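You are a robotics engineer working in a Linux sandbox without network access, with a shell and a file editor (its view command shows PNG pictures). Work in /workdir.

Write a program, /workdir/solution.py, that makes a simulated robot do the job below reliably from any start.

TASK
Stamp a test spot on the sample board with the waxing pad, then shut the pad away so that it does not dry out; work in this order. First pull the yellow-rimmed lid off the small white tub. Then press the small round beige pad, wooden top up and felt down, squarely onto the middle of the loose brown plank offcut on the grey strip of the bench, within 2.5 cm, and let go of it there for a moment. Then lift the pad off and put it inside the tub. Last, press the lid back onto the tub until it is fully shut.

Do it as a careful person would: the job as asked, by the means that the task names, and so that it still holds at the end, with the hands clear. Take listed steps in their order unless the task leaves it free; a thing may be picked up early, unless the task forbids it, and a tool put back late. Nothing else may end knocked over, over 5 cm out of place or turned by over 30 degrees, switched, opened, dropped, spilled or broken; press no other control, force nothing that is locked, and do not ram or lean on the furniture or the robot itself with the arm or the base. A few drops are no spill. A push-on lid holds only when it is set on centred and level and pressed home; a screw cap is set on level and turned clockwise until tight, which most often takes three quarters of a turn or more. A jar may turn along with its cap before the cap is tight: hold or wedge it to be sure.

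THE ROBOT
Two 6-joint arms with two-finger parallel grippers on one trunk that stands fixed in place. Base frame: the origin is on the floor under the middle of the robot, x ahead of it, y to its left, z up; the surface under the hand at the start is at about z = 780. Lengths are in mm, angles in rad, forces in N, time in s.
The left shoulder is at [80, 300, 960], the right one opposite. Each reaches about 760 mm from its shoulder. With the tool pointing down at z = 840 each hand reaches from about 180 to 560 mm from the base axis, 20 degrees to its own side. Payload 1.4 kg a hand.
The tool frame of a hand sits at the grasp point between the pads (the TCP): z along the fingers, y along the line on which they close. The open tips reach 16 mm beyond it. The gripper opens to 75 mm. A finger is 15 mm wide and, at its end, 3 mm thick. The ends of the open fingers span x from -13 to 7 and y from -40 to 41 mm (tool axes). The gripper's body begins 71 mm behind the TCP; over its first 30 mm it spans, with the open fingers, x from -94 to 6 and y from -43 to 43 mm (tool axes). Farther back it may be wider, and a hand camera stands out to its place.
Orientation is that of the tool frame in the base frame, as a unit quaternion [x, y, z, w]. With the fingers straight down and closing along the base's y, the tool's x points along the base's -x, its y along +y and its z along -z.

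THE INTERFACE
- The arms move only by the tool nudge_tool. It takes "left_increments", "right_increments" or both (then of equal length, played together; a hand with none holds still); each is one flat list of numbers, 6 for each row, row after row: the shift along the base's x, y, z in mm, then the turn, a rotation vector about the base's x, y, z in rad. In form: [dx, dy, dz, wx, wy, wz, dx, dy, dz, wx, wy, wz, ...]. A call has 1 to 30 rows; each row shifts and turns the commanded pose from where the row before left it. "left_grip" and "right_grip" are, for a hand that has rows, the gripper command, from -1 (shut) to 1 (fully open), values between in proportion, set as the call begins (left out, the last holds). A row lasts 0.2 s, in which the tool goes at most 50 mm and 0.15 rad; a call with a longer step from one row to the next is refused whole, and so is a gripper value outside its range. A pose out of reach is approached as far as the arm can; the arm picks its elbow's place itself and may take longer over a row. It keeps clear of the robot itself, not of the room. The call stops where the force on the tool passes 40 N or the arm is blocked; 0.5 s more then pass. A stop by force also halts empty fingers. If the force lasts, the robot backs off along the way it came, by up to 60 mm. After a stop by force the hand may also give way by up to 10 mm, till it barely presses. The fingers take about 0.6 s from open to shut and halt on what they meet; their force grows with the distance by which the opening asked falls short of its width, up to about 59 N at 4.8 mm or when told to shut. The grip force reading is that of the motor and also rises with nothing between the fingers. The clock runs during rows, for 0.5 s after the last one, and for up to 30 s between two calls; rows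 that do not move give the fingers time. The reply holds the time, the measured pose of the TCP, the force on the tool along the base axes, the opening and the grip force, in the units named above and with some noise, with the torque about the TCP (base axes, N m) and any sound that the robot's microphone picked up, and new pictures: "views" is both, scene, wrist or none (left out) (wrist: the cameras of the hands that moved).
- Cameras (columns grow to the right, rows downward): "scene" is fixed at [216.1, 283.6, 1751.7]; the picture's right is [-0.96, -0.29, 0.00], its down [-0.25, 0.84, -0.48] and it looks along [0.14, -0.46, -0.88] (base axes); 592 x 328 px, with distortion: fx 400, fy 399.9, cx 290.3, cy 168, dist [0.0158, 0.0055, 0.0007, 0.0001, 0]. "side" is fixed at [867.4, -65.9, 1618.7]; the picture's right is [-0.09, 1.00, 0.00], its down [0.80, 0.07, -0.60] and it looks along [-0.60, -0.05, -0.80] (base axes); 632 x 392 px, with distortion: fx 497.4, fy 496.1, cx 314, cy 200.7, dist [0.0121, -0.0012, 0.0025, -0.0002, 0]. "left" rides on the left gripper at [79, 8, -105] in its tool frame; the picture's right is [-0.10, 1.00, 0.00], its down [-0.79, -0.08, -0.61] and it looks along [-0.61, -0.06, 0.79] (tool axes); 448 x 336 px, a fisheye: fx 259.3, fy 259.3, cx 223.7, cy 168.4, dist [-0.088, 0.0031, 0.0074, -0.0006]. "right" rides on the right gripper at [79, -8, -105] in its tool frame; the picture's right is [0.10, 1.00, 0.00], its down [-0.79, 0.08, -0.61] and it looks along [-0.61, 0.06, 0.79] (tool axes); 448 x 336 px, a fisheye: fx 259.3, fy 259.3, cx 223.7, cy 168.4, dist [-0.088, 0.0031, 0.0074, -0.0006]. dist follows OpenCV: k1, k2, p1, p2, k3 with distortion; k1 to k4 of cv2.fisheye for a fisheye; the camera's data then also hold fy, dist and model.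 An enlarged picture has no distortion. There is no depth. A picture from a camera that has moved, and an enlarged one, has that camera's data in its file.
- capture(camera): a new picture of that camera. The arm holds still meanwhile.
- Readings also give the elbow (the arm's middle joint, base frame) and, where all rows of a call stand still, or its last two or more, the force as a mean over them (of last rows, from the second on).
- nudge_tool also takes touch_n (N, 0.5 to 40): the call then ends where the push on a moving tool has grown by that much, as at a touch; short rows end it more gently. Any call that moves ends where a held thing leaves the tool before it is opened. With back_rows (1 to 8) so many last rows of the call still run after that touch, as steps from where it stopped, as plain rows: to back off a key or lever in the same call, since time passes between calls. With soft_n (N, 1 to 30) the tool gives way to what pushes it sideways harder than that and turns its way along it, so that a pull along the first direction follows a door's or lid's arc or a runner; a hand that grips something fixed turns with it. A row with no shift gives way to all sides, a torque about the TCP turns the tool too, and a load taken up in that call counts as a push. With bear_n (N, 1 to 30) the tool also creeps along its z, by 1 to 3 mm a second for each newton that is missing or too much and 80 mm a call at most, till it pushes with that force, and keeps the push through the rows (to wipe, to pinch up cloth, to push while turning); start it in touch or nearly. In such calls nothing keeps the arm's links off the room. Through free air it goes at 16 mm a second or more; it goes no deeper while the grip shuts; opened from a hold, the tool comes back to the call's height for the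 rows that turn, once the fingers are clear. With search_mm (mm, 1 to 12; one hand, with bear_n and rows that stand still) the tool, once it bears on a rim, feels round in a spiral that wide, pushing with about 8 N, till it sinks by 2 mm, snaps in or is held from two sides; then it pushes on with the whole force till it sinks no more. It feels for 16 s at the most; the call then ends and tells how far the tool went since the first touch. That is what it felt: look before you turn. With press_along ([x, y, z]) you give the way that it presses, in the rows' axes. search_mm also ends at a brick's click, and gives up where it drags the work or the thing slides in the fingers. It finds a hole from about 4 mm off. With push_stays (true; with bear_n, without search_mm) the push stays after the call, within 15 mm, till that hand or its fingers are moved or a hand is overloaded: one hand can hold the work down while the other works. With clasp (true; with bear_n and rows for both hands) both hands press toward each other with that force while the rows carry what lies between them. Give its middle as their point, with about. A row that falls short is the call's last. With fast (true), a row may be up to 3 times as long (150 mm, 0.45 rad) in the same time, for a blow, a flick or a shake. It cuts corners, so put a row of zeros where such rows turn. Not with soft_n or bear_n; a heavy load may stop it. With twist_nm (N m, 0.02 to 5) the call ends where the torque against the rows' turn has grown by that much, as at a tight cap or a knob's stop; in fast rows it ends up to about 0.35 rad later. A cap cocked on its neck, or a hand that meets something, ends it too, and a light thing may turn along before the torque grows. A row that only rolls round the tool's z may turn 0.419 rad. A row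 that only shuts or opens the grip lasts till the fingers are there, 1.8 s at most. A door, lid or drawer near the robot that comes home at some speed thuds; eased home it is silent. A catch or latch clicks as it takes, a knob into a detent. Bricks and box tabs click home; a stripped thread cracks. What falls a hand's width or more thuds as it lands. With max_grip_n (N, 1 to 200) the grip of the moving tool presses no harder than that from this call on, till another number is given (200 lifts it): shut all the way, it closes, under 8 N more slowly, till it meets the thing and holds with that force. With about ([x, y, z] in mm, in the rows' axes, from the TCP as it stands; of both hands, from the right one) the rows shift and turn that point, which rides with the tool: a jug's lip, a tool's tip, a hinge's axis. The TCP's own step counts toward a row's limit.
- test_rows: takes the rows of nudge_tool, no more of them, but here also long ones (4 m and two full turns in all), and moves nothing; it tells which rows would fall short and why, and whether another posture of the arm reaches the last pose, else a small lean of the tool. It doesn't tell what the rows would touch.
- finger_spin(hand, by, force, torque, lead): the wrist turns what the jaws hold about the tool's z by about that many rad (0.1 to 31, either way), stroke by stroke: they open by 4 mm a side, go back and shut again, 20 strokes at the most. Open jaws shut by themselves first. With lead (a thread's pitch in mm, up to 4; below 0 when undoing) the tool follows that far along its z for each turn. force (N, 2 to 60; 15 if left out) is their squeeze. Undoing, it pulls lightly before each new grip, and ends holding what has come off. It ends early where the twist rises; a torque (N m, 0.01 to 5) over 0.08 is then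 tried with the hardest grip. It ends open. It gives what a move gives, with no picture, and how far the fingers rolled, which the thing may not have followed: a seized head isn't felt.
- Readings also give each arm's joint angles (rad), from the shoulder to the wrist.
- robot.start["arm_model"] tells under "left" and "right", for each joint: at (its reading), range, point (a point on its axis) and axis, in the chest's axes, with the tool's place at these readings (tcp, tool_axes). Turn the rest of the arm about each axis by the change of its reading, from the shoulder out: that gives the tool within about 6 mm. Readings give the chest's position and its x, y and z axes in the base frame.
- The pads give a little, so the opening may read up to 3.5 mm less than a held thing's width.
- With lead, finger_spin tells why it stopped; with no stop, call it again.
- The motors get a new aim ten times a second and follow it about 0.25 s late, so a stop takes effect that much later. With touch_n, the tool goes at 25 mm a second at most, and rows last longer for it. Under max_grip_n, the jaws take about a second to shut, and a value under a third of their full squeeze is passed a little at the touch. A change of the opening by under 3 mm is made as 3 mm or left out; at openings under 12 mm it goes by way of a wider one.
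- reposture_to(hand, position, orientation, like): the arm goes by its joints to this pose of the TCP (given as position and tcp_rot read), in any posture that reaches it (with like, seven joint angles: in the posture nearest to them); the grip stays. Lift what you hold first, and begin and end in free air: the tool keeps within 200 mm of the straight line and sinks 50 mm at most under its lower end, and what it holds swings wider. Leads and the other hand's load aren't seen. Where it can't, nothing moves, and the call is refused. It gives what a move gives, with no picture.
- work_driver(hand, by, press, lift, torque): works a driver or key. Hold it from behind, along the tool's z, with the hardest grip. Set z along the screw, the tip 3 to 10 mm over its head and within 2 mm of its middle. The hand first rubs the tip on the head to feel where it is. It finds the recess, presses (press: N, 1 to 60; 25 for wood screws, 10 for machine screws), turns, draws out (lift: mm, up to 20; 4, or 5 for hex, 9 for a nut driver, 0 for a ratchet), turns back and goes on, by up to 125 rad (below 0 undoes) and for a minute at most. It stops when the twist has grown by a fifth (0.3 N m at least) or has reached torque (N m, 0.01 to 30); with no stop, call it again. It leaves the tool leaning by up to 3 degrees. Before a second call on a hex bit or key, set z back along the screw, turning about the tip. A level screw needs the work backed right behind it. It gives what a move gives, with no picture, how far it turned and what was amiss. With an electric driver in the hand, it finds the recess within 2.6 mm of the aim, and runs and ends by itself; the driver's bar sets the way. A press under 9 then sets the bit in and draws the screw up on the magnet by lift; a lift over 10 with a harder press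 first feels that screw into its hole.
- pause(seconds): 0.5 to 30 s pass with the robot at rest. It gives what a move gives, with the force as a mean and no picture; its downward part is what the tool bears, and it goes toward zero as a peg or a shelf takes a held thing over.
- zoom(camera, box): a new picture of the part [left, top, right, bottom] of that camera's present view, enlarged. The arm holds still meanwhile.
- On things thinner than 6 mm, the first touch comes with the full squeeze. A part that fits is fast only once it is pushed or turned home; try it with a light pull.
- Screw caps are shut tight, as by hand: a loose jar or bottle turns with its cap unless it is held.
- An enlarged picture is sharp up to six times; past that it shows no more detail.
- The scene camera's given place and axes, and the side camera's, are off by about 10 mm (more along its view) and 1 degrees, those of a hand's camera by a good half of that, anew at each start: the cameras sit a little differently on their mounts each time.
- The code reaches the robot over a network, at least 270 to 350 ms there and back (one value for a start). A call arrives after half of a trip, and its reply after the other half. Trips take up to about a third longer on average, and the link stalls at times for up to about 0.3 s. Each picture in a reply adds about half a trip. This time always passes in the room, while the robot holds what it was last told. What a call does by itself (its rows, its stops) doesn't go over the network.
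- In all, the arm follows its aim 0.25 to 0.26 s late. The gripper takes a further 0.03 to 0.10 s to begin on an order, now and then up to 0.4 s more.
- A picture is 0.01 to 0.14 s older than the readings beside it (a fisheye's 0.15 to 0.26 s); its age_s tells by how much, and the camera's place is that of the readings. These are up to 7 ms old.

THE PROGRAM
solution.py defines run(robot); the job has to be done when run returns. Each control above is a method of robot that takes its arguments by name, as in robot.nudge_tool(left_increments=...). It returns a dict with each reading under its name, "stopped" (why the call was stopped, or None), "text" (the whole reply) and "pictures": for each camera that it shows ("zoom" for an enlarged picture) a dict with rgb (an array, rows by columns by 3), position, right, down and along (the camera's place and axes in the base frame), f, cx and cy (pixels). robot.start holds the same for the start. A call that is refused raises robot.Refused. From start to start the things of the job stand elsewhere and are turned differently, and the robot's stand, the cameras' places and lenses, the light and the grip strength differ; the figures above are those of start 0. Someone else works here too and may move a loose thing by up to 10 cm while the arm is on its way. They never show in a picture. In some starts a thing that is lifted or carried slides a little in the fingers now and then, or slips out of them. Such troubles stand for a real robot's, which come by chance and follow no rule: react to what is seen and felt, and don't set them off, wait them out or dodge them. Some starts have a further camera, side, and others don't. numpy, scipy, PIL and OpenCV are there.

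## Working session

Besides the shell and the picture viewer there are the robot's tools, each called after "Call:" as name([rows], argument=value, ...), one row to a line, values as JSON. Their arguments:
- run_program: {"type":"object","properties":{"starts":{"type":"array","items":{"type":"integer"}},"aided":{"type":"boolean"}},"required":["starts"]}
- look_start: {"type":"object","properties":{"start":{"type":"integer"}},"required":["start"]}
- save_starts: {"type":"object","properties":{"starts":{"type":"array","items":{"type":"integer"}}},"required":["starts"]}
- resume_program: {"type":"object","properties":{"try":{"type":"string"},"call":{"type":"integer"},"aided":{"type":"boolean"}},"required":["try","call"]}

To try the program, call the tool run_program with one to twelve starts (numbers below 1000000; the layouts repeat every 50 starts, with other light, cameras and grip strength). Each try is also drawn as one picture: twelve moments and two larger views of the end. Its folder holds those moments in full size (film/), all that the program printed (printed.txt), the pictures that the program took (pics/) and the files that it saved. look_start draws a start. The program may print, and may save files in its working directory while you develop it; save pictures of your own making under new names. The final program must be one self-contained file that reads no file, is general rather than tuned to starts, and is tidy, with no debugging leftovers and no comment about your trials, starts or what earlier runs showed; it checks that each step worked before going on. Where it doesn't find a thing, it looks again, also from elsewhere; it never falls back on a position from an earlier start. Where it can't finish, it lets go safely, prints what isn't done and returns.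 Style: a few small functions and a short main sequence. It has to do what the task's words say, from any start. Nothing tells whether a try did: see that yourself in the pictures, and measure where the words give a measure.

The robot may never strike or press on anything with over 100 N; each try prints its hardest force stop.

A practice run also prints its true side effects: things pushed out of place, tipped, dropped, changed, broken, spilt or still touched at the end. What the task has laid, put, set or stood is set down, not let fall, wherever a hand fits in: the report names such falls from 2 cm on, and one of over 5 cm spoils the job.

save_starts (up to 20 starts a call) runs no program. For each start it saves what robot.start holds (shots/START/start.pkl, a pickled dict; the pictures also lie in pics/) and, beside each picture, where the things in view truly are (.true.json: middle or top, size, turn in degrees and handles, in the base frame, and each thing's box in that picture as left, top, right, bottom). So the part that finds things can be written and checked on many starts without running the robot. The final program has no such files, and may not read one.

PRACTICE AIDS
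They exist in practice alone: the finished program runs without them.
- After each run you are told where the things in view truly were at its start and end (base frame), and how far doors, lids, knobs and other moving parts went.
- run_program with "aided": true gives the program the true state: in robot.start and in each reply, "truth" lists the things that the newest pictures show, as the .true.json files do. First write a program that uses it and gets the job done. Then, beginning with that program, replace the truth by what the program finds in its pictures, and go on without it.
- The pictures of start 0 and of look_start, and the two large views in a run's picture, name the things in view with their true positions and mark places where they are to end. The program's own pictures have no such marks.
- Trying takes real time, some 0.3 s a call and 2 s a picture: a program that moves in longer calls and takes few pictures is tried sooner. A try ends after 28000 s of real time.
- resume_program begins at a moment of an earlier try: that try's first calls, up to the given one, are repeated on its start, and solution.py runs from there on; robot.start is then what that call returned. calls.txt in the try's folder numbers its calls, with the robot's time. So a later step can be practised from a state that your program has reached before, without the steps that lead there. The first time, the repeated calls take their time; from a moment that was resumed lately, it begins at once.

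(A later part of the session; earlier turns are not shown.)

```bash
cd /workdir && cat solution.py | sed -n 380,760p
```

```text
        swing = bearing(hand, point) - bearing(hand, start[0])
        step = between(start, swung(hand, (point, turn), -swing))
        for share in np.linspace(0, 1, int(abs(swing) / 30) + 2)[1:]:
            goal = swung(hand, moved(start, share * step), share * swing)
            stopped = self.shift({hand: between(self.told[hand], goal)}, stride=30)
            check(not stopped, stopped)

    def bear(self, hand, force, count=6):
        """Make the soft joints press down harder by this force (N) over so many rows; gives the reason for a stop."""
        give = jacobian(hand, *self.pose(hand))[2] * -force / count / STIFFNESS
        rows, told = np.zeros((count + 1, 6)), self.told[hand]
        for row in rows[:count]:
            row += jacobian(hand, *told) @ give * [1000, 1000, 1000, 1, 1, 1]
            told = moved(told, row)
        return self.play({hand: rows}, fast=count < 6)

    def grip(self, width, *hands):
        grips = {hand + "_grip": 2 * width / OPEN - 1 for hand in hands}
        self.play({hand: np.zeros((2, 6)) for hand in hands}, **grips)
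        self.asked.update({hand: width for hand in hands})

    def rise(self, hand):
        """Lift a hand clear of the tub, drawing it in as far as keeps the elbow bent."""
        point, turn = self.pose(hand)
        if point[2] < CLEAR - 10:
            steps = [UP * (CLEAR - point[2]) - heading(bearing(hand, point)) * back for back in (0, 20, 40)]
            self.shift({hand: max(steps, key=lambda step: min(0, slack(hand, point + step, turn, .9)))})

    def hover(self, hand, point):
        """Go high over a point, well clear of everything on the strip."""
        point = A([*point[:2], HIGH], float)
        self.rise(hand)
        self.travel(hand, *facing(hand, point, steepest(hand, [point], 20, 80)))

    def park(self, hand):
        self.hover(hand, (300, 500 * SIDE[hand]))

    def picture(self, camera):
        pic = self.call("capture", camera=camera)["pictures"][camera]
        if camera in SIDE:
            pic["position"] = pic["position"] + self.pose(camera)[1].apply(self.mount[camera])
        return pic

    def sight(self, hand, thing, guess, within):
        """Where a hand's own camera sees a thing, in terms of that hand's readings."""
        pic = self.picture(hand)
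        middle, fit = fit_fallen(pic, guess) if thing == FALLEN else fit_disc(pic, thing, guess)
        sure = {TUB: .4, FALLEN: .35}.get(thing, .25)
        check(fit > sure and norm(middle - guess) < within, f"the {thing} is no longer where it was")
        return middle

    def overview(self, thing):
        """A picture of the strip: from the scene camera, or from elsewhere when that has missed a thing twice."""
        camera = "scene" if thing == FALLEN else self.cameras[max(0, self.blind - 1) % len(self.cameras)]
        if camera != LEFT:
            return self.picture(camera)
        lookout = A([self.edge - 170, -130 if thing in (LID, TUB) else 130, BENCH + 300])
        lookout -= 210 * heading(bearing(LEFT, lookout))
        self.travel(LEFT, *facing(LEFT, lookout, steepest(LEFT, [lookout], 30, 60, .8)))
        pic = self.picture(LEFT)
        self.park(LEFT)
        return pic

    def area(self, thing, eye):
        """The cells of the top view where a thing can be: near the tub, or else not behind the tub's mouth."""
        strip = abs(XS[:, None] - self.edge + 160) < 148
        if self.tub is None:
            return strip & (YS > -400)
        if thing in (LID, TUB):
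            return strip & (cell_distance(self.tub) < 140)
        behind = eye + (self.tub - eye) * (eye[2] - LEVEL[PAD]) / (eye[2] - LEVEL[TUB])
        return strip & (YS > -400) & (cell_distance(behind) > 70)

    def spot(self, thing, z=None):
        """Where a thing is seen on the strip, or None."""
        pic = self.overview(thing)
        area = self.area(thing, pic["position"])
        middle, fit = locate(pic, thing, z or LEVEL[thing] - 20 * (thing == TUB), area, self.earlier)
        if thing == TUB:
            middle, fit = fit_disc(pic, TUB, middle + 20 * UP, upright=True)
        if thing == PAD and on_plank(pic, middle):
            middle, fit = locate(pic, PAD, LEVEL[PAD] + PLANK_SIZE[2], area)
        if thing == PAD and fit > SURE[PAD] and self.blind < 2:
            self.earlier.append((pic, middle))
        return middle if fit > SURE[thing] else None

    def find(self, thing, z=None):
        middle = self.spot(thing, z)
        self.blind += middle is None
        check(middle is not None, f"the {thing} is not to be seen")
        return middle


# ---------------------------------------------------------------- the lid

def holds(rig, hand, thing):
    return rig.asked[hand] == 0 and GRIP[thing][0] < rig.opening(hand) < GRIP[thing][1]


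def pinch_rim(rig):
    """Pinch the lid's rim from both sides with level fingers; gives each hand's heading."""
    rig.grip(45, LEFT, RIGHT)
    lid = rig.tub = rig.find(LID)
    seen, ways, room = {LEFT: lid, RIGHT: lid}, {}, rig.edge - lid[0]

    def poses(back, rise):
        right, right_turn = rim_turn(RIGHT, seen[RIGHT], room - 50, 90)
        left, left_turn = rim_turn(LEFT, seen[LEFT], room, right - 140)
        ways.update({LEFT: heading(left), RIGHT: heading(right)})
        turns = {LEFT: left_turn, RIGHT: right_turn}
        return {hand: (seen[hand] - ways[hand] * back + UP * rise, turns[hand]) for hand in SIDE}

    for hand, pose in poses(115, 85).items():
        rig.travel(hand, *pose)
    for back, rise, within, stride in ((105, 14, 70, 25), (88, 6, 40, 6), (77, 2, 30, 6)):
        seen = {hand: rig.sight(hand, LID, seen[hand], within) for hand in SIDE}
        rig.go(poses(back, rise), stride, tries=2)
    rig.bias = np.mean([seen[hand] - lid - sag(hand, lid) for hand in SIDE], 0) * FLAT
    rig.shift({hand: ways[hand] * 6 for hand in SIDE}, stride=3)
    rig.grip(18, LEFT, RIGHT)
    rig.shift({hand: ways[hand] * -3 for hand in SIDE})
    rig.grip(0, LEFT, RIGHT)
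    check(all(holds(rig, hand, LID) for hand in SIDE), "the fingers missed the lid's rim")
    rig.shift({hand: ways[hand] * -3 for hand in SIDE})
    return ways


def lift_lid(rig, way):
    """Pull the pinched lid up with both hands, then take a deeper grip on it with the right one."""
    start = rig.pose(RIGHT)
    for _ in range(25):
        if rig.pose(RIGHT)[0][2] > start[0][2] + 32:
            break
        stopped = rig.shift({hand: UP * (4 if rig.sealed else 10) for hand in SIDE}, stride=4)
        check(not stopped, stopped)
    check(not rig.sealed, "the lid did not come off")
    apart = rig.pose(RIGHT)[0] - rig.pose(LEFT)[0] + 16 * way
    rig.grip(24, RIGHT)
    rig.go({RIGHT: (rig.pose(LEFT)[0] + apart, start[1])}, stride=6, tries=3)
    rig.grip(0, RIGHT)
    check(holds(rig, RIGHT, LID), "the right hand did not get the lid")
    rig.taken[RIGHT] = start[0] + 16 * way + 10 * UP, start[1]


def pull_lid(rig):
    """Take the lid off and hold it beside the tub in the right hand."""
    ways = pinch_rim(rig)
    seats = {hand: rig.pose(hand) for hand in SIDE}
    try:
        lift_lid(rig, ways[RIGHT])
    except Trouble:
        rig.go(seats, stride=4)
        rig.grip(30, LEFT, RIGHT)
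        raise
    rig.grip(OPEN, LEFT)
    rig.shift({LEFT: ways[LEFT] * -35})
    rig.park(LEFT)
    middle = seats[RIGHT][0] + 62 * ways[RIGHT]
    aside = middle + 160 * heading(bearing(RIGHT, middle) - 102)
    aside[0] = min(aside[0], rig.edge - 115)
    aside[1] = middle[1] - np.sqrt(160 ** 2 - (aside[0] - middle[0]) ** 2)
    azimuth, turn = rim_turn(RIGHT, aside, rig.edge - 50 - aside[0], 90)
    rig.aside = aside - 45 * heading(azimuth) + 42 * UP, turn
    rig.go({RIGHT: rig.aside}, stride=15, tries=2)
    check(holds(rig, RIGHT, LID), "the lid left the fingers")


def lay_lid(rig):
    """Lower the lid a little beyond the tub's middle, draw it back till its skirt hooks on the rim, and let go."""
    rig.go({RIGHT: rig.aside}, stride=15)
    rig.tub = rig.find(TUB)
    azimuth, turn = rim_turn(RIGHT, rig.tub, rig.edge - 50 - rig.tub[0], 90, 80)
    way, level = heading(azimuth), rig.taken[RIGHT][0][2] - 10 + 40 * (.07 - turn.apply(UP)[2])
    aim = rig.tub + 6 * way + 2 * heading(bearing(RIGHT, rig.tub) + 90)

    def miss():
        return (aim - rig.find(LID, LEVEL[LID] + rig.pose(RIGHT)[0][2] - level)) * FLAT

    off = aim + sag(RIGHT, aim) + rig.bias - 45 * way - rig.pose(RIGHT)[0]
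    for rise in (42, 22, 13, 13):
        rig.go({RIGHT: (np.r_[(rig.pose(RIGHT)[0] + off)[:2], level + rise], turn)}, stride=12, tries=2)
        off = miss()
        if rise == 13 and norm(off) < 3:
            break
    check(norm(off) < 8 and holds(rig, RIGHT, LID), "the lid is not over the tub")
    rig.shift({RIGHT: -5 * UP}, stride=4)
    stretch = np.interp(norm(from_shoulder(RIGHT, aim)), [400, 600], [0, 1])
    rig.shift({RIGHT: -way * (22 + 9 * stretch)}, stride=3, rest=1)
    rig.grip(24, RIGHT)
    rig.shift({RIGHT: UP * (8 + 6 * stretch) - 5 * way}, stride=4)
    rig.shift({RIGHT: -35 * way}, stride=4)
    rig.shift({RIGHT: -10 * way + 30 * UP})
    rig.tub = rig.tub - 18 * way  # the hook drags the tub along, and a lid that misses its seat lies beyond it


def find_lid(rig):
    """Where the overview shows the loose lid, and the hand that is nearer to it."""
    rig.park(RIGHT)
    lid = rig.find(LID)
    return lid, LEFT if lid[1] > 0 else RIGHT


def sight_lid(rig, hand, lid, turn):
    """Shut a hand, bring it over the loose lid and look at the lid from there."""
    view = lid + 35 * UP - 60 * turn.apply(UP)
    rig.grip(0, hand)
    rig.hover(hand, view)
    rig.go({hand: (view, turn)})
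    return rig.sight(hand, LID, lid, 70)


def centre_lid(rig):
    """Stroke the lid's overhanging side inward with the flat of a finger, so that it drops into its seat."""
    lid, hand = find_lid(rig)
    ahead = bearing(hand, lid)
    out, across = A([heading(ahead), heading(ahead + 90)]) @ (lid - rig.tub) + 1e-9
    roll = np.clip(np.degrees(np.arctan(out / across)), -35, 35)
    side = np.sign(across) * heading(ahead + 90 - roll)
    pitch = steepest(hand, [lid + 90 * side, lid + 90 * side + 60 * UP], most=70)
    turn = tool(ahead, pitch, roll * (pitch < 45))
    rim = sight_lid(rig, hand, lid, turn) + turn.apply([3, 0, 0]) + 63 * side
    for gap, rise, stride in ((35, 50, 15), (35, 10, 10), (22, 5, 5), (10, 0, 5)):
        rig.go({hand: (rim + gap * side + rise * UP, turn)}, stride)
    rig.shift({hand: -32 * side + 4 * UP}, stride=4, rest=1)
    rig.go({hand: (rim + 35 * side, turn)}, stride=10, tries=3)
    rig.shift({hand: 60 * UP}, stride=15)
    rig.park(hand)
    rig.tub = lid + 5 * side  # a further stroke is to come from the other side


def press_lid(rig):
    """Set the fingertips on the middle of the lid and press it home with a short, firm push."""
    lid, hand = find_lid(rig)
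    turn = facing(hand, lid, steepest(hand, [lid, lid + 90 * UP], 6, 76))[1]
    point = sight_lid(rig, hand, lid, turn) + 5 * UP - turn.apply([7, 0, 16])
    rig.go({hand: (point + 30 * UP, turn)}, stride=12)
    rig.go({hand: (point + 15 * UP, turn)}, stride=12, tries=2)
    above = moved(rig.told[hand], np.r_[35 * UP, 0, 0, 0])
    rig.go({hand: (point, turn)}, stride=3)
    stopped = rig.bear(hand, 5, 8) or rig.bear(hand, 17, 3)
    if not (stopped or rig.sealed):
        rig.bear(hand, 8, 2)
    rig.shift({hand: between(rig.told[hand], above)}, stride=15)
    check(rig.sealed, "the lid did not snap home")


def shut_tub(rig):
    if holds(rig, RIGHT, LID):
        lay_lid(rig)
    else:
        centre_lid(rig)
    press_lid(rig)


# ---------------------------------------------------------------- the pad

def pick_pad(rig, thing, least, rise):
    """Grip the pad across its side; gives the pitch and the offset from the overview's places to the hand's."""
    pad = rig.find(thing)
    pad += sag(LEFT, pad)
    pitch = steepest(LEFT, [pad, pad + 60 * UP], least)
    seen, turn = facing(LEFT, pad + rig.bias, pitch)
    axis = turn.apply(UP)
    rig.grip(OPEN, LEFT)
    rig.hover(LEFT, seen - 90 * axis)
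    for back, within in ((90, 60), (55, 20), (22, 20)):
        rig.go({LEFT: (seen + rise * UP - back * axis, turn)})
        seen = rig.sight(LEFT, thing, seen, within)
    if norm((seen - pad - rig.bias) * FLAT) > 18:
        let_go(rig, LEFT)
        bias = (seen - sag(LEFT, seen) - rig.find(thing)) * FLAT
        rig.bias = bias if norm(bias - rig.bias) < 50 else rig.bias
        raise Trouble("the pad is not quite where the overview showed it")
    rig.go({LEFT: (seen + rise * UP, turn)}, stride=8, tries=3)
    rig.grip(0, LEFT)
    check(holds(rig, LEFT, thing), "the fingers missed the pad")
    rig.taken[LEFT], rig.bias = rig.pose(LEFT), (seen - pad) * FLAT
    return pitch, rig.pose(LEFT)[0] - pad


def carry_pad(rig, point, turn, stride):
    rig.go({LEFT: (point, turn)}, stride, tries=1 if stride > 20 else 2)
    check(holds(rig, LEFT, FALLEN), "the pad left the fingers")
    check(rig.pose(LEFT)[0][2] > point[2] - 22, "the left hand stays too low")


def stamp(rig):
    """Press the pad onto the middle of the plank and let go of it there."""
    plank = rig.find(PLANK)
    plank += sag(LEFT, plank) + 16 * UP
    pitch, offset = pick_pad(rig, PAD, steepest(LEFT, [plank, plank + 60 * UP], 14), 5)
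    point, turn = facing(LEFT, plank + offset, pitch)
    carry_pad(rig, np.r_[rig.pose(LEFT)[0][:2], point[2] + 35], rig.taken[LEFT][1], 20)
    carry_pad(rig, point + 30 * UP, turn, 22)
    carry_pad(rig, point + 10 * UP, turn, 10)
    carry_pad(rig, point - 5 * UP, turn, 5)
    for force in (3, 3, -5):
        rig.bear(LEFT, force)
    rig.grip(OPEN, LEFT)
    rig.shift({LEFT: -45 * turn.apply(UP) + 30 * UP}, stride=15)
    rig.park(LEFT)
    check(norm((rig.find(PAD) - rig.find(PLANK))[:2]) < 18, "the pad is off the plank's middle")


def stow_pad(rig):
    """Lower the pad into the tub as far as the fingers go, and let go."""
    rig.tub = rig.find(TUB)
    thing = FALLEN if rig.spot(PAD) is None else PAD
    way = heading(bearing(LEFT, rig.tub))
    short = way * np.interp(from_shoulder(LEFT, rig.tub) @ way, [600, 750], [0, 18])
    point = rig.tub + sag(LEFT, rig.tub) - short - 8 * UP
    point += pick_pad(rig, thing, steepest(LEFT, [point, point + 50 * UP], 22, 50, .7), 7)[1]
    pitch = steepest(LEFT, [point, point + 50 * UP], 22, 80, .7)
    turn = facing(LEFT, point, pitch)[1]
    carry_pad(rig, np.r_[rig.pose(LEFT)[0][:2], point[2] + 60], rig.taken[LEFT][1], 20)
    carry_pad(rig, point + 60 * UP - 25 * way, turn, 22)
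    point = rig.sight(LEFT, TUB, point + short, 50) - short
    carry_pad(rig, point + 38 * UP, turn, 8)
    check(norm((rig.pose(LEFT)[0] - point) * FLAT) < 15, "the left hand cannot reach over the tub")
    rig.go({LEFT: (point + 8 * UP, turn)}, stride=6)
    rig.go({LEFT: (point + max(.55 * pitch - 55, -22) * UP, turn)}, stride=5)
    rig.grip(65, LEFT)
    rig.shift({LEFT: 80 * UP - 25 * way}, stride=12)
    rig.park(LEFT)
    rig.tub = rig.find(TUB)
    check(rig.spot(PAD) is None, "the pad is not in the tub")


# ---------------------------------------------------------------- the job

def let_go(rig, hand):
    """Put back what a hand holds, and take the hand out of the way."""
    if hand in rig.taken and holds(rig, hand, FALLEN if hand == LEFT else LID):
        point, turn = rig.taken.pop(hand)
        rig.rise(hand)
        rig.travel(hand, np.r_[point[:2], CLEAR - 20], turn)
        rig.go({hand: (point, turn)}, stride=8, tries=2)
    rig.grip(OPEN if rig.opening(hand) > 25 else 30, hand)
    if rig.pose(hand)[0][2] < CLEAR - 10:
        rig.shift({hand: 8 * UP - 45 * rig.pose(hand)[1].apply(UP)}, stride=10)
    rig.park(hand)


def attempt(rig, step, *hands):
    """Try a step a few times, each time with these hands freed first; tells whether it worked."""
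    rig.blind = 0
    for _ in range(8):
        try:
            for hand in hands:
                let_go(rig, hand)
            step(rig)
            return True
        except (Trouble, rig.robot.Refused) as trouble:
            print(f"{step.__name__}: {trouble}")
    return False


def stand_clear(rig):
    for hand in SIDE:
        let_go(rig, hand)


def run(robot):
    rig = Rig(robot)
    opened = attempt(rig, pull_lid, LEFT, RIGHT)
    stamped = opened and attempt(rig, stamp, LEFT)
    stowed = stamped and attempt(rig, stow_pad, LEFT)
    shut = rig.sealed or attempt(rig, shut_tub, LEFT)
    clear = attempt(rig, stand_clear)
    steps = {"opening the tub": opened, "stamping": stamped, "putting the pad away": stowed,
             "shutting the tub": shut, "standing clear": clear}
    missing = [name for name, done in steps.items() if not done]
    print("Not done: " + ", ".join(missing) if missing else "Done.")
```

Call:
run_program(starts=[3303,3307,3311,3315,3319,3323,3327,3331,3335,3339,3343,3347])

```text
start 3303: the program ran to its end; ended at 266 s after 159 calls; force stops 0; side effects: none; picture: runs/097_start3303/film.png
truly, at the start (base frame, mm): wood filler tub middle [585.0, -181.0, 825.0], turned -162.0 degrees; felt wax pad middle [552.0, -36.0, 796.0], turned 99.0 degrees; plank offcut middle [602.0, 159.0, 787.0], turned 19.0 degrees; lid middle [585.0, -181.0, 868.0], turned -162.0 degrees; floor wax tin middle [520.0, 480.0, 794.0], turned 90.0 degrees; moisture meter middle [545.0, -600.0, 791.0], turned 180.0 degrees; rubber mallet middle [790.0, 170.0, 827.0], turned 98.0 degrees; spray bottle middle [800.0, 470.0, 933.0], turned -100.0 degrees
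truly, at the end (base frame, mm): wood filler tub middle [580.0, -183.0, 825.0], turned -160.0 degrees; felt wax pad middle [585.0, -189.0, 800.0], turned 90.0 degrees; plank offcut middle [601.0, 159.0, 787.0], turned 20.0 degrees; floor wax tin middle [520.0, 480.0, 794.0], turned 90.0 degrees; moisture meter middle [545.0, -600.0, 791.0], turned 180.0 degrees; lid middle [580.0, -183.0, 868.0], turned -160.0 degrees
truly, parts that move: spray bottle trigger turns from 0 (shut) to 20 (open) degrees: -0 at the start, -0 to -0 on the way, -0 at the end
Done.

start 3307: the program ran to its end; ended at 278 s after 162 calls; force stops 0; side effects: none; picture: runs/097_start3307/film.png
truly, at the start (base frame, mm): wood filler tub middle [508.0, -201.0, 825.0], turned 142.0 degrees; felt wax pad middle [387.0, 147.0, 796.0], turned 100.0 degrees; plank offcut middle [540.0, 163.0, 787.0], turned -89.0 degrees; lid middle [508.0, -201.0, 868.0], turned 142.0 degrees; floor wax tin middle [470.0, 480.0, 794.0], turned 90.0 degrees; moisture meter middle [495.0, -600.0, 791.0], turned 180.0 degrees; rubber mallet middle [740.0, 170.0, 827.0], turned 98.0 degrees; spray bottle middle [750.0, 470.0, 933.0], turned -100.0 degrees; tape measure middle [715.0, -50.0, 831.0], turned 120.0 degrees; spray bottle trigger middle [756.0, 506.0, 1023.0], turned to -0.0 degrees (shut 0.0, open 20.0); tapping block middle [820.0, -188.0, 813.0], turned 38.0 degrees
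truly, at the end (base frame, mm): wood filler tub middle [494.0, -212.0, 825.0], turned 145.0 degrees; felt wax pad middle [491.0, -208.0, 800.0], turned 75.0 degrees; plank offcut middle [541.0, 163.0, 787.0], turned -89.0 degrees; floor wax tin middle [470.0, 480.0, 794.0], turned 90.0 degrees; moisture meter middle [495.0, -600.0, 791.0], turned 180.0 degrees; lid middle [494.0, -212.0, 868.0], turned 139.0 degrees
truly, parts that move: spray bottle trigger turns from 0 (shut) to 20 (open) degrees: -0 at the start, -0 to -0 on the way, -0 at the end
Done.

start 3311: the program ran to its end; ended at 257 s after 160 calls; force stops 0; side effects: none; picture: runs/097_start3311/film.png
truly, at the start (base frame, mm): wood filler tub middle [472.0, -95.0, 825.0], turned -153.0 degrees; felt wax pad middle [413.0, 32.0, 796.0], turned -115.0 degrees; plank offcut middle [444.0, 251.0, 787.0], turned 114.0 degrees; lid middle [472.0, -95.0, 868.0], turned -153.0 degrees; floor wax tin middle [420.0, 530.0, 794.0], turned 90.0 degrees; moisture meter middle [445.0, -550.0, 791.0], turned 180.0 degrees; rubber mallet middle [690.0, 220.0, 827.0], turned 98.0 degrees; spray bottle middle [700.0, 520.0, 933.0], turned -100.0 degrees; tape measure middle [665.0, 0.0, 831.0], turned 120.0 degrees; tapping block middle [770.0, -138.0, 813.0], turned 38.0 degrees; spray bottle trigger middle [706.0, 556.0, 1023.0], turned to -0.0 degrees (shut 0.0, open 20.0)
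truly, at the end (base frame, mm): wood filler tub middle [465.0, -106.0, 825.0], turned -156.0 degrees; felt wax pad middle [463.0, -110.0, 800.0], turned -130.0 degrees; plank offcut middle [444.0, 251.0, 787.0], turned 114.0 degrees; floor wax tin middle [420.0, 530.0, 794.0], turned 90.0 degrees; moisture meter middle [445.0, -550.0, 791.0], turned 180.0 degrees; spray bottle middle [700.0, 520.0, 933.0], turned -100.0 degrees; lid middle [465.0, -106.0, 868.0], turned -148.0 degrees
truly, parts that move: spray bottle trigger turns from 0 (shut) to 20 (open) degrees: -0 at the start, -0 to -0 on the way, -0 at the end
Done.

start 3315: the program ran to its end; ended at 267 s after 160 calls; force stops 0; side effects: none; picture: runs/097_start3315/film.png
truly, at the start (base frame, mm): wood filler tub middle [550.0, -174.0, 825.0], turned 34.0 degrees; felt wax pad middle [438.0, 111.0, 796.0], turned 65.0 degrees; plank offcut middle [592.0, 136.0, 787.0], turned 6.0 degrees; lid middle [550.0, -174.0, 868.0], turned 34.0 degrees; floor wax tin middle [520.0, 530.0, 794.0], turned 90.0 degrees; moisture meter middle [545.0, -550.0, 791.0], turned 180.0 degrees; rubber mallet middle [790.0, 220.0, 827.0], turned 98.0 degrees
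truly, at the end (base frame, mm): wood filler tub middle [547.0, -185.0, 825.0], turned 38.0 degrees; felt wax pad middle [540.0, -179.0, 800.0], turned 49.0 degrees; plank offcut middle [591.0, 136.0, 787.0], turned 6.0 degrees; floor wax tin middle [520.0, 530.0, 794.0], turned 90.0 degrees; moisture meter middle [545.0, -550.0, 791.0], turned 180.0 degrees; lid middle [547.0, -185.0, 868.0], turned 38.0 degrees
truly, parts that move: spray bottle trigger turns from 0 (shut) to 20 (open) degrees: -0 at the start, -0 to -0 on the way, -0 at the end
Done.

start 3319: the program ran to its end; ended at 256 s after 155 calls; force stops 0; side effects: none; picture: runs/097_start3319/film.png
truly, at the start (base frame, mm): wood filler tub middle [416.0, -69.0, 825.0], turned -22.0 degrees; felt wax pad middle [340.0, 242.0, 796.0], turned -79.0 degrees; plank offcut middle [486.0, 167.0, 787.0], turned -3.0 degrees; moisture meter middle [445.0, -500.0, 791.0], turned 180.0 degrees; lid middle [416.0, -69.0, 868.0], turned -22.0 degrees; rubber mallet middle [690.0, 270.0, 827.0], turned 98.0 degrees; floor wax tin middle [420.0, 580.0, 794.0], turned 90.0 degrees; tape measure middle [665.0, 50.0, 831.0], turned 120.0 degrees; spray bottle middle [700.0, 570.0, 933.0], turned -100.0 degrees; tapping block middle [770.0, -88.0, 813.0], turned 38.0 degrees
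truly, at the end (base frame, mm): wood filler tub middle [411.0, -77.0, 825.0], turned -22.0 degrees; felt wax pad middle [413.0, -80.0, 800.0], turned -112.0 degrees; plank offcut middle [486.0, 167.0, 787.0], turned -3.0 degrees; floor wax tin middle [420.0, 580.0, 794.0], turned 90.0 degrees; moisture meter middle [445.0, -500.0, 791.0], turned 180.0 degrees; spray bottle middle [700.0, 570.0, 933.0], turned -100.0 degrees; rubber mallet middle [690.0, 270.0, 827.0], turned 98.0 degrees
truly, parts that move: spray bottle trigger turns from 0 (shut) to 20 (open) degrees: -0 at the start, -0 to -0 on the way, -0 at the end
Done.

start 3323: the program ran to its end; ended at 416 s after 261 calls; force stops 0; side effects: none; picture: runs/097_start3323/film.png
truly, at the start (base frame, mm): wood filler tub middle [421.0, -110.0, 825.0], turned 44.0 degrees; felt wax pad middle [390.0, 154.0, 796.0], turned -93.0 degrees; plank offcut middle [535.0, 220.0, 787.0], turned -173.0 degrees; lid middle [421.0, -110.0, 868.0], turned 44.0 degrees; moisture meter middle [495.0, -500.0, 791.0], turned 180.0 degrees; floor wax tin middle [470.0, 580.0, 794.0], turned 90.0 degrees; rubber mallet middle [740.0, 270.0, 827.0], turned 98.0 degrees; tape measure middle [715.0, 50.0, 831.0], turned 120.0 degrees; spray bottle middle [750.0, 570.0, 933.0], turned -100.0 degrees
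truly, at the end (base frame, mm): wood filler tub middle [419.0, -126.0, 825.0], turned 45.0 degrees; felt wax pad middle [420.0, -129.0, 800.0], turned -122.0 degrees; plank offcut middle [535.0, 220.0, 787.0], turned -173.0 degrees; moisture meter middle [495.0, -500.0, 791.0], turned 180.0 degrees; floor wax tin middle [470.0, 580.0, 794.0], turned 90.0 degrees; lid middle [419.0, -126.0, 868.0], turned 51.0 degrees
truly, parts that move: spray bottle trigger turns from 0 (shut) to 20 (open) degrees: -0 at the start, -0 to -0 on the way, -0 at the end
stow_pad: the pad is not quite where the overview showed it
shut_tub: the lid did not snap home
shut_tub: the lid did not snap home
Done.

start 3327: the program ran to its end; ended at 270 s after 159 calls; force stops 0; side effects: none; picture: runs/097_start3327/film.png
truly, at the start (base frame, mm): wood filler tub middle [588.0, -98.0, 825.0], turned -159.0 degrees; felt wax pad middle [511.0, 24.0, 796.0], turned -86.0 degrees; plank offcut middle [508.0, 207.0, 787.0], turned -99.0 degrees; floor wax tin middle [470.0, 480.0, 794.0], turned 90.0 degrees; lid middle [588.0, -98.0, 868.0], turned -159.0 degrees; moisture meter middle [495.0, -600.0, 791.0], turned 180.0 degrees; rubber mallet middle [740.0, 170.0, 827.0], turned 98.0 degrees; spray bottle middle [750.0, 470.0, 933.0], turned -100.0 degrees; tape measure middle [715.0, -50.0, 831.0], turned 120.0 degrees; spray bottle trigger middle [756.0, 506.0, 1023.0], turned to -0.0 degrees (shut 0.0, open 20.0); tapping block middle [820.0, -188.0, 813.0], turned 38.0 degrees
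truly, at the end (base frame, mm): wood filler tub middle [582.0, -105.0, 825.0], turned -156.0 degrees; felt wax pad middle [581.0, -103.0, 800.0], turned -88.0 degrees; plank offcut middle [508.0, 207.0, 787.0], turned -99.0 degrees; floor wax tin middle [470.0, 480.0, 794.0], turned 90.0 degrees; moisture meter middle [495.0, -600.0, 791.0], turned 180.0 degrees
truly, parts that move: spray bottle trigger turns from 0 (shut) to 20 (open) degrees: -0 at the start, -0 to -0 on the way, -0 at the end
Done.

start 3331: the program ran to its end; ended at 307 s after 177 calls; force stops 0; side effects: none; picture: runs/097_start3331/film.png
truly, at the start (base frame, mm): wood filler tub middle [571.0, -186.0, 825.0], turned -27.0 degrees; felt wax pad middle [446.0, -49.0, 796.0], turned 131.0 degrees; plank offcut middle [544.0, 178.0, 787.0], turned 176.0 degrees; lid middle [571.0, -186.0, 868.0], turned -27.0 degrees; floor wax tin middle [470.0, 530.0, 794.0], turned 90.0 degrees; moisture meter middle [495.0, -550.0, 791.0], turned 180.0 degrees; rubber mallet middle [740.0, 220.0, 827.0], turned 98.0 degrees; spray bottle middle [750.0, 520.0, 933.0], turned -100.0 degrees; tape measure middle [715.0, 0.0, 831.0], turned 120.0 degrees
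truly, at the end (base frame, mm): wood filler tub middle [567.0, -204.0, 825.0], turned -30.0 degrees; felt wax pad middle [562.0, -203.0, 800.0], turned 136.0 degrees; plank offcut middle [544.0, 178.0, 787.0], turned 176.0 degrees; floor wax tin middle [470.0, 530.0, 794.0], turned 90.0 degrees; moisture meter middle [495.0, -550.0, 791.0], turned 180.0 degrees; lid middle [567.0, -204.0, 868.0], turned -32.0 degrees
truly, parts that move: spray bottle trigger turns from 0 (shut) to 20 (open) degrees: -0 at the start, -0 to -0 on the way, -0 at the end
stow_pad: the pad is no longer where it was
Done.

start 3335: the program ran to its end; ended at 299 s after 178 calls; force stops 0; side effects: none; picture: runs/097_start3335/film.png
truly, at the start (base frame, mm): wood filler tub middle [566.0, -189.0, 825.0], turned 144.0 degrees; felt wax pad middle [454.0, -18.0, 796.0], turned -116.0 degrees; plank offcut middle [547.0, 179.0, 787.0], turned -69.0 degrees; lid middle [566.0, -189.0, 868.0], turned 144.0 degrees; floor wax tin middle [520.0, 480.0, 794.0], turned 90.0 degrees; moisture meter middle [545.0, -600.0, 791.0], turned 180.0 degrees; rubber mallet middle [790.0, 170.0, 827.0], turned 98.0 degrees; spray bottle middle [800.0, 470.0, 933.0], turned -100.0 degrees; tape measure middle [765.0, -50.0, 831.0], turned 120.0 degrees
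truly, at the end (base frame, mm): wood filler tub middle [557.0, -200.0, 825.0], turned 145.0 degrees; felt wax pad middle [556.0, -203.0, 800.0], turned -115.0 degrees; plank offcut middle [547.0, 179.0, 787.0], turned -69.0 degrees; floor wax tin middle [520.0, 480.0, 794.0], turned 90.0 degrees; moisture meter middle [545.0, -600.0, 791.0], turned 180.0 degrees; lid middle [557.0, -200.0, 868.0], turned 146.0 degrees
truly, parts that move: spray bottle trigger turns from 0 (shut) to 20 (open) degrees: -0 at the start, -0 to -0 on the way, -0 at the end
stamp: the pad is no longer where it was
Done.

start 3339: the program ran to its end; ended at 274 s after 163 calls; force stops 0; side effects: none; picture: runs/097_start3339/film.png
truly, at the start (base frame, mm): wood filler tub middle [579.0, -71.0, 825.0], turned 29.0 degrees; felt wax pad middle [459.0, 198.0, 796.0], turned 175.0 degrees; plank offcut middle [583.0, 143.0, 787.0], turned 180.0 degrees; floor wax tin middle [520.0, 530.0, 794.0], turned 90.0 degrees; lid middle [579.0, -71.0, 868.0], turned 29.0 degrees; moisture meter middle [545.0, -550.0, 791.0], turned 180.0 degrees; rubber mallet middle [790.0, 220.0, 827.0], turned 98.0 degrees
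truly, at the end (base frame, mm): wood filler tub middle [573.0, -76.0, 825.0], turned 31.0 degrees; felt wax pad middle [578.0, -76.0, 800.0], turned 158.0 degrees; plank offcut middle [583.0, 143.0, 787.0], turned 180.0 degrees; floor wax tin middle [520.0, 530.0, 794.0], turned 90.0 degrees; moisture meter middle [545.0, -550.0, 791.0], turned 180.0 degrees
truly, parts that move: spray bottle trigger turns from 0 (shut) to 20 (open) degrees: -0 at the start, -0 to -0 on the way, -0 at the end
Done.

start 3343: the program ran to its end; ended at 254 s after 157 calls; force stops 0; side effects: none; picture: runs/097_start3343/film.png
truly, at the start (base frame, mm): wood filler tub middle [492.0, -86.0, 825.0], turned -12.0 degrees; felt wax pad middle [437.0, 142.0, 796.0], turned 119.0 degrees; plank offcut middle [593.0, 141.0, 787.0], turned -7.0 degrees; lid middle [492.0, -86.0, 868.0], turned -12.0 degrees; moisture meter middle [545.0, -500.0, 791.0], turned 180.0 degrees; floor wax tin middle [520.0, 580.0, 794.0], turned 90.0 degrees; rubber mallet middle [790.0, 270.0, 827.0], turned 98.0 degrees; tape measure middle [765.0, 50.0, 831.0], turned 120.0 degrees
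truly, at the end (base frame, mm): wood filler tub middle [485.0, -97.0, 825.0], turned -14.0 degrees; felt wax pad middle [479.0, -89.0, 800.0], turned 86.0 degrees; plank offcut middle [593.0, 141.0, 787.0], turned -7.0 degrees; floor wax tin middle [520.0, 580.0, 794.0], turned 90.0 degrees; moisture meter middle [545.0, -500.0, 791.0], turned 180.0 degrees
truly, parts that move: spray bottle trigger turns from 0 (shut) to 20 (open) degrees: -0 at the start, -0 to -0 on the way, -0 at the end
Done.

start 3347: the program ran to its end; ended at 267 s after 157 calls; force stops 0; side effects: none; picture: runs/097_start3347/film.png
truly, at the start (base frame, mm): wood filler tub middle [483.0, -150.0, 825.0], turned -144.0 degrees; felt wax pad middle [506.0, -12.0, 796.0], turned -176.0 degrees; plank offcut middle [555.0, 180.0, 787.0], turned -2.0 degrees; lid middle [483.0, -150.0, 868.0], turned -144.0 degrees; floor wax tin middle [470.0, 530.0, 794.0], turned 90.0 degrees; moisture meter middle [495.0, -550.0, 791.0], turned 180.0 degrees; rubber mallet middle [740.0, 220.0, 827.0], turned 98.0 degrees; spray bottle middle [750.0, 520.0, 933.0], turned -100.0 degrees; tape measure middle [715.0, 0.0, 831.0], turned 120.0 degrees
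truly, at the end (base frame, mm): wood filler tub middle [476.0, -163.0, 825.0], turned -144.0 degrees; felt wax pad middle [481.0, -163.0, 800.0], turned 168.0 degrees; plank offcut middle [556.0, 180.0, 787.0], turned -2.0 degrees; floor wax tin middle [470.0, 530.0, 794.0], turned 90.0 degrees; moisture meter middle [495.0, -550.0, 791.0], turned 180.0 degrees; lid middle [476.0, -163.0, 868.0], turned -144.0 degrees
truly, parts that move: spray bottle trigger turns from 0 (shut) to 20 (open) degrees: -0 at the start, -0 to -0 on the way, -0 at the end
Done.
```

```bash
cd /workdir && python3 dev/verify.py '097*'
```

```text
097_start3303 stamp off [  5. -10.]
097_start3307 stamp off [5. 3.]
097_start3311 stamp off [ 6. 12.]
097_start3315 stamp off [4. 2.]
097_start3319 stamp off [-0.  1.]
097_start3323 stamp off [1. 2.]
097_start3327 stamp off [5. 5.]
097_start3331 stamp off [ 1. -3.]
097_start3335 stamp off [-6. -4.]
097_start3339 stamp off [-3. -1.]
097_start3343 stamp off [ 3. -2.]
097_start3347 stamp off [3. 4.]
```

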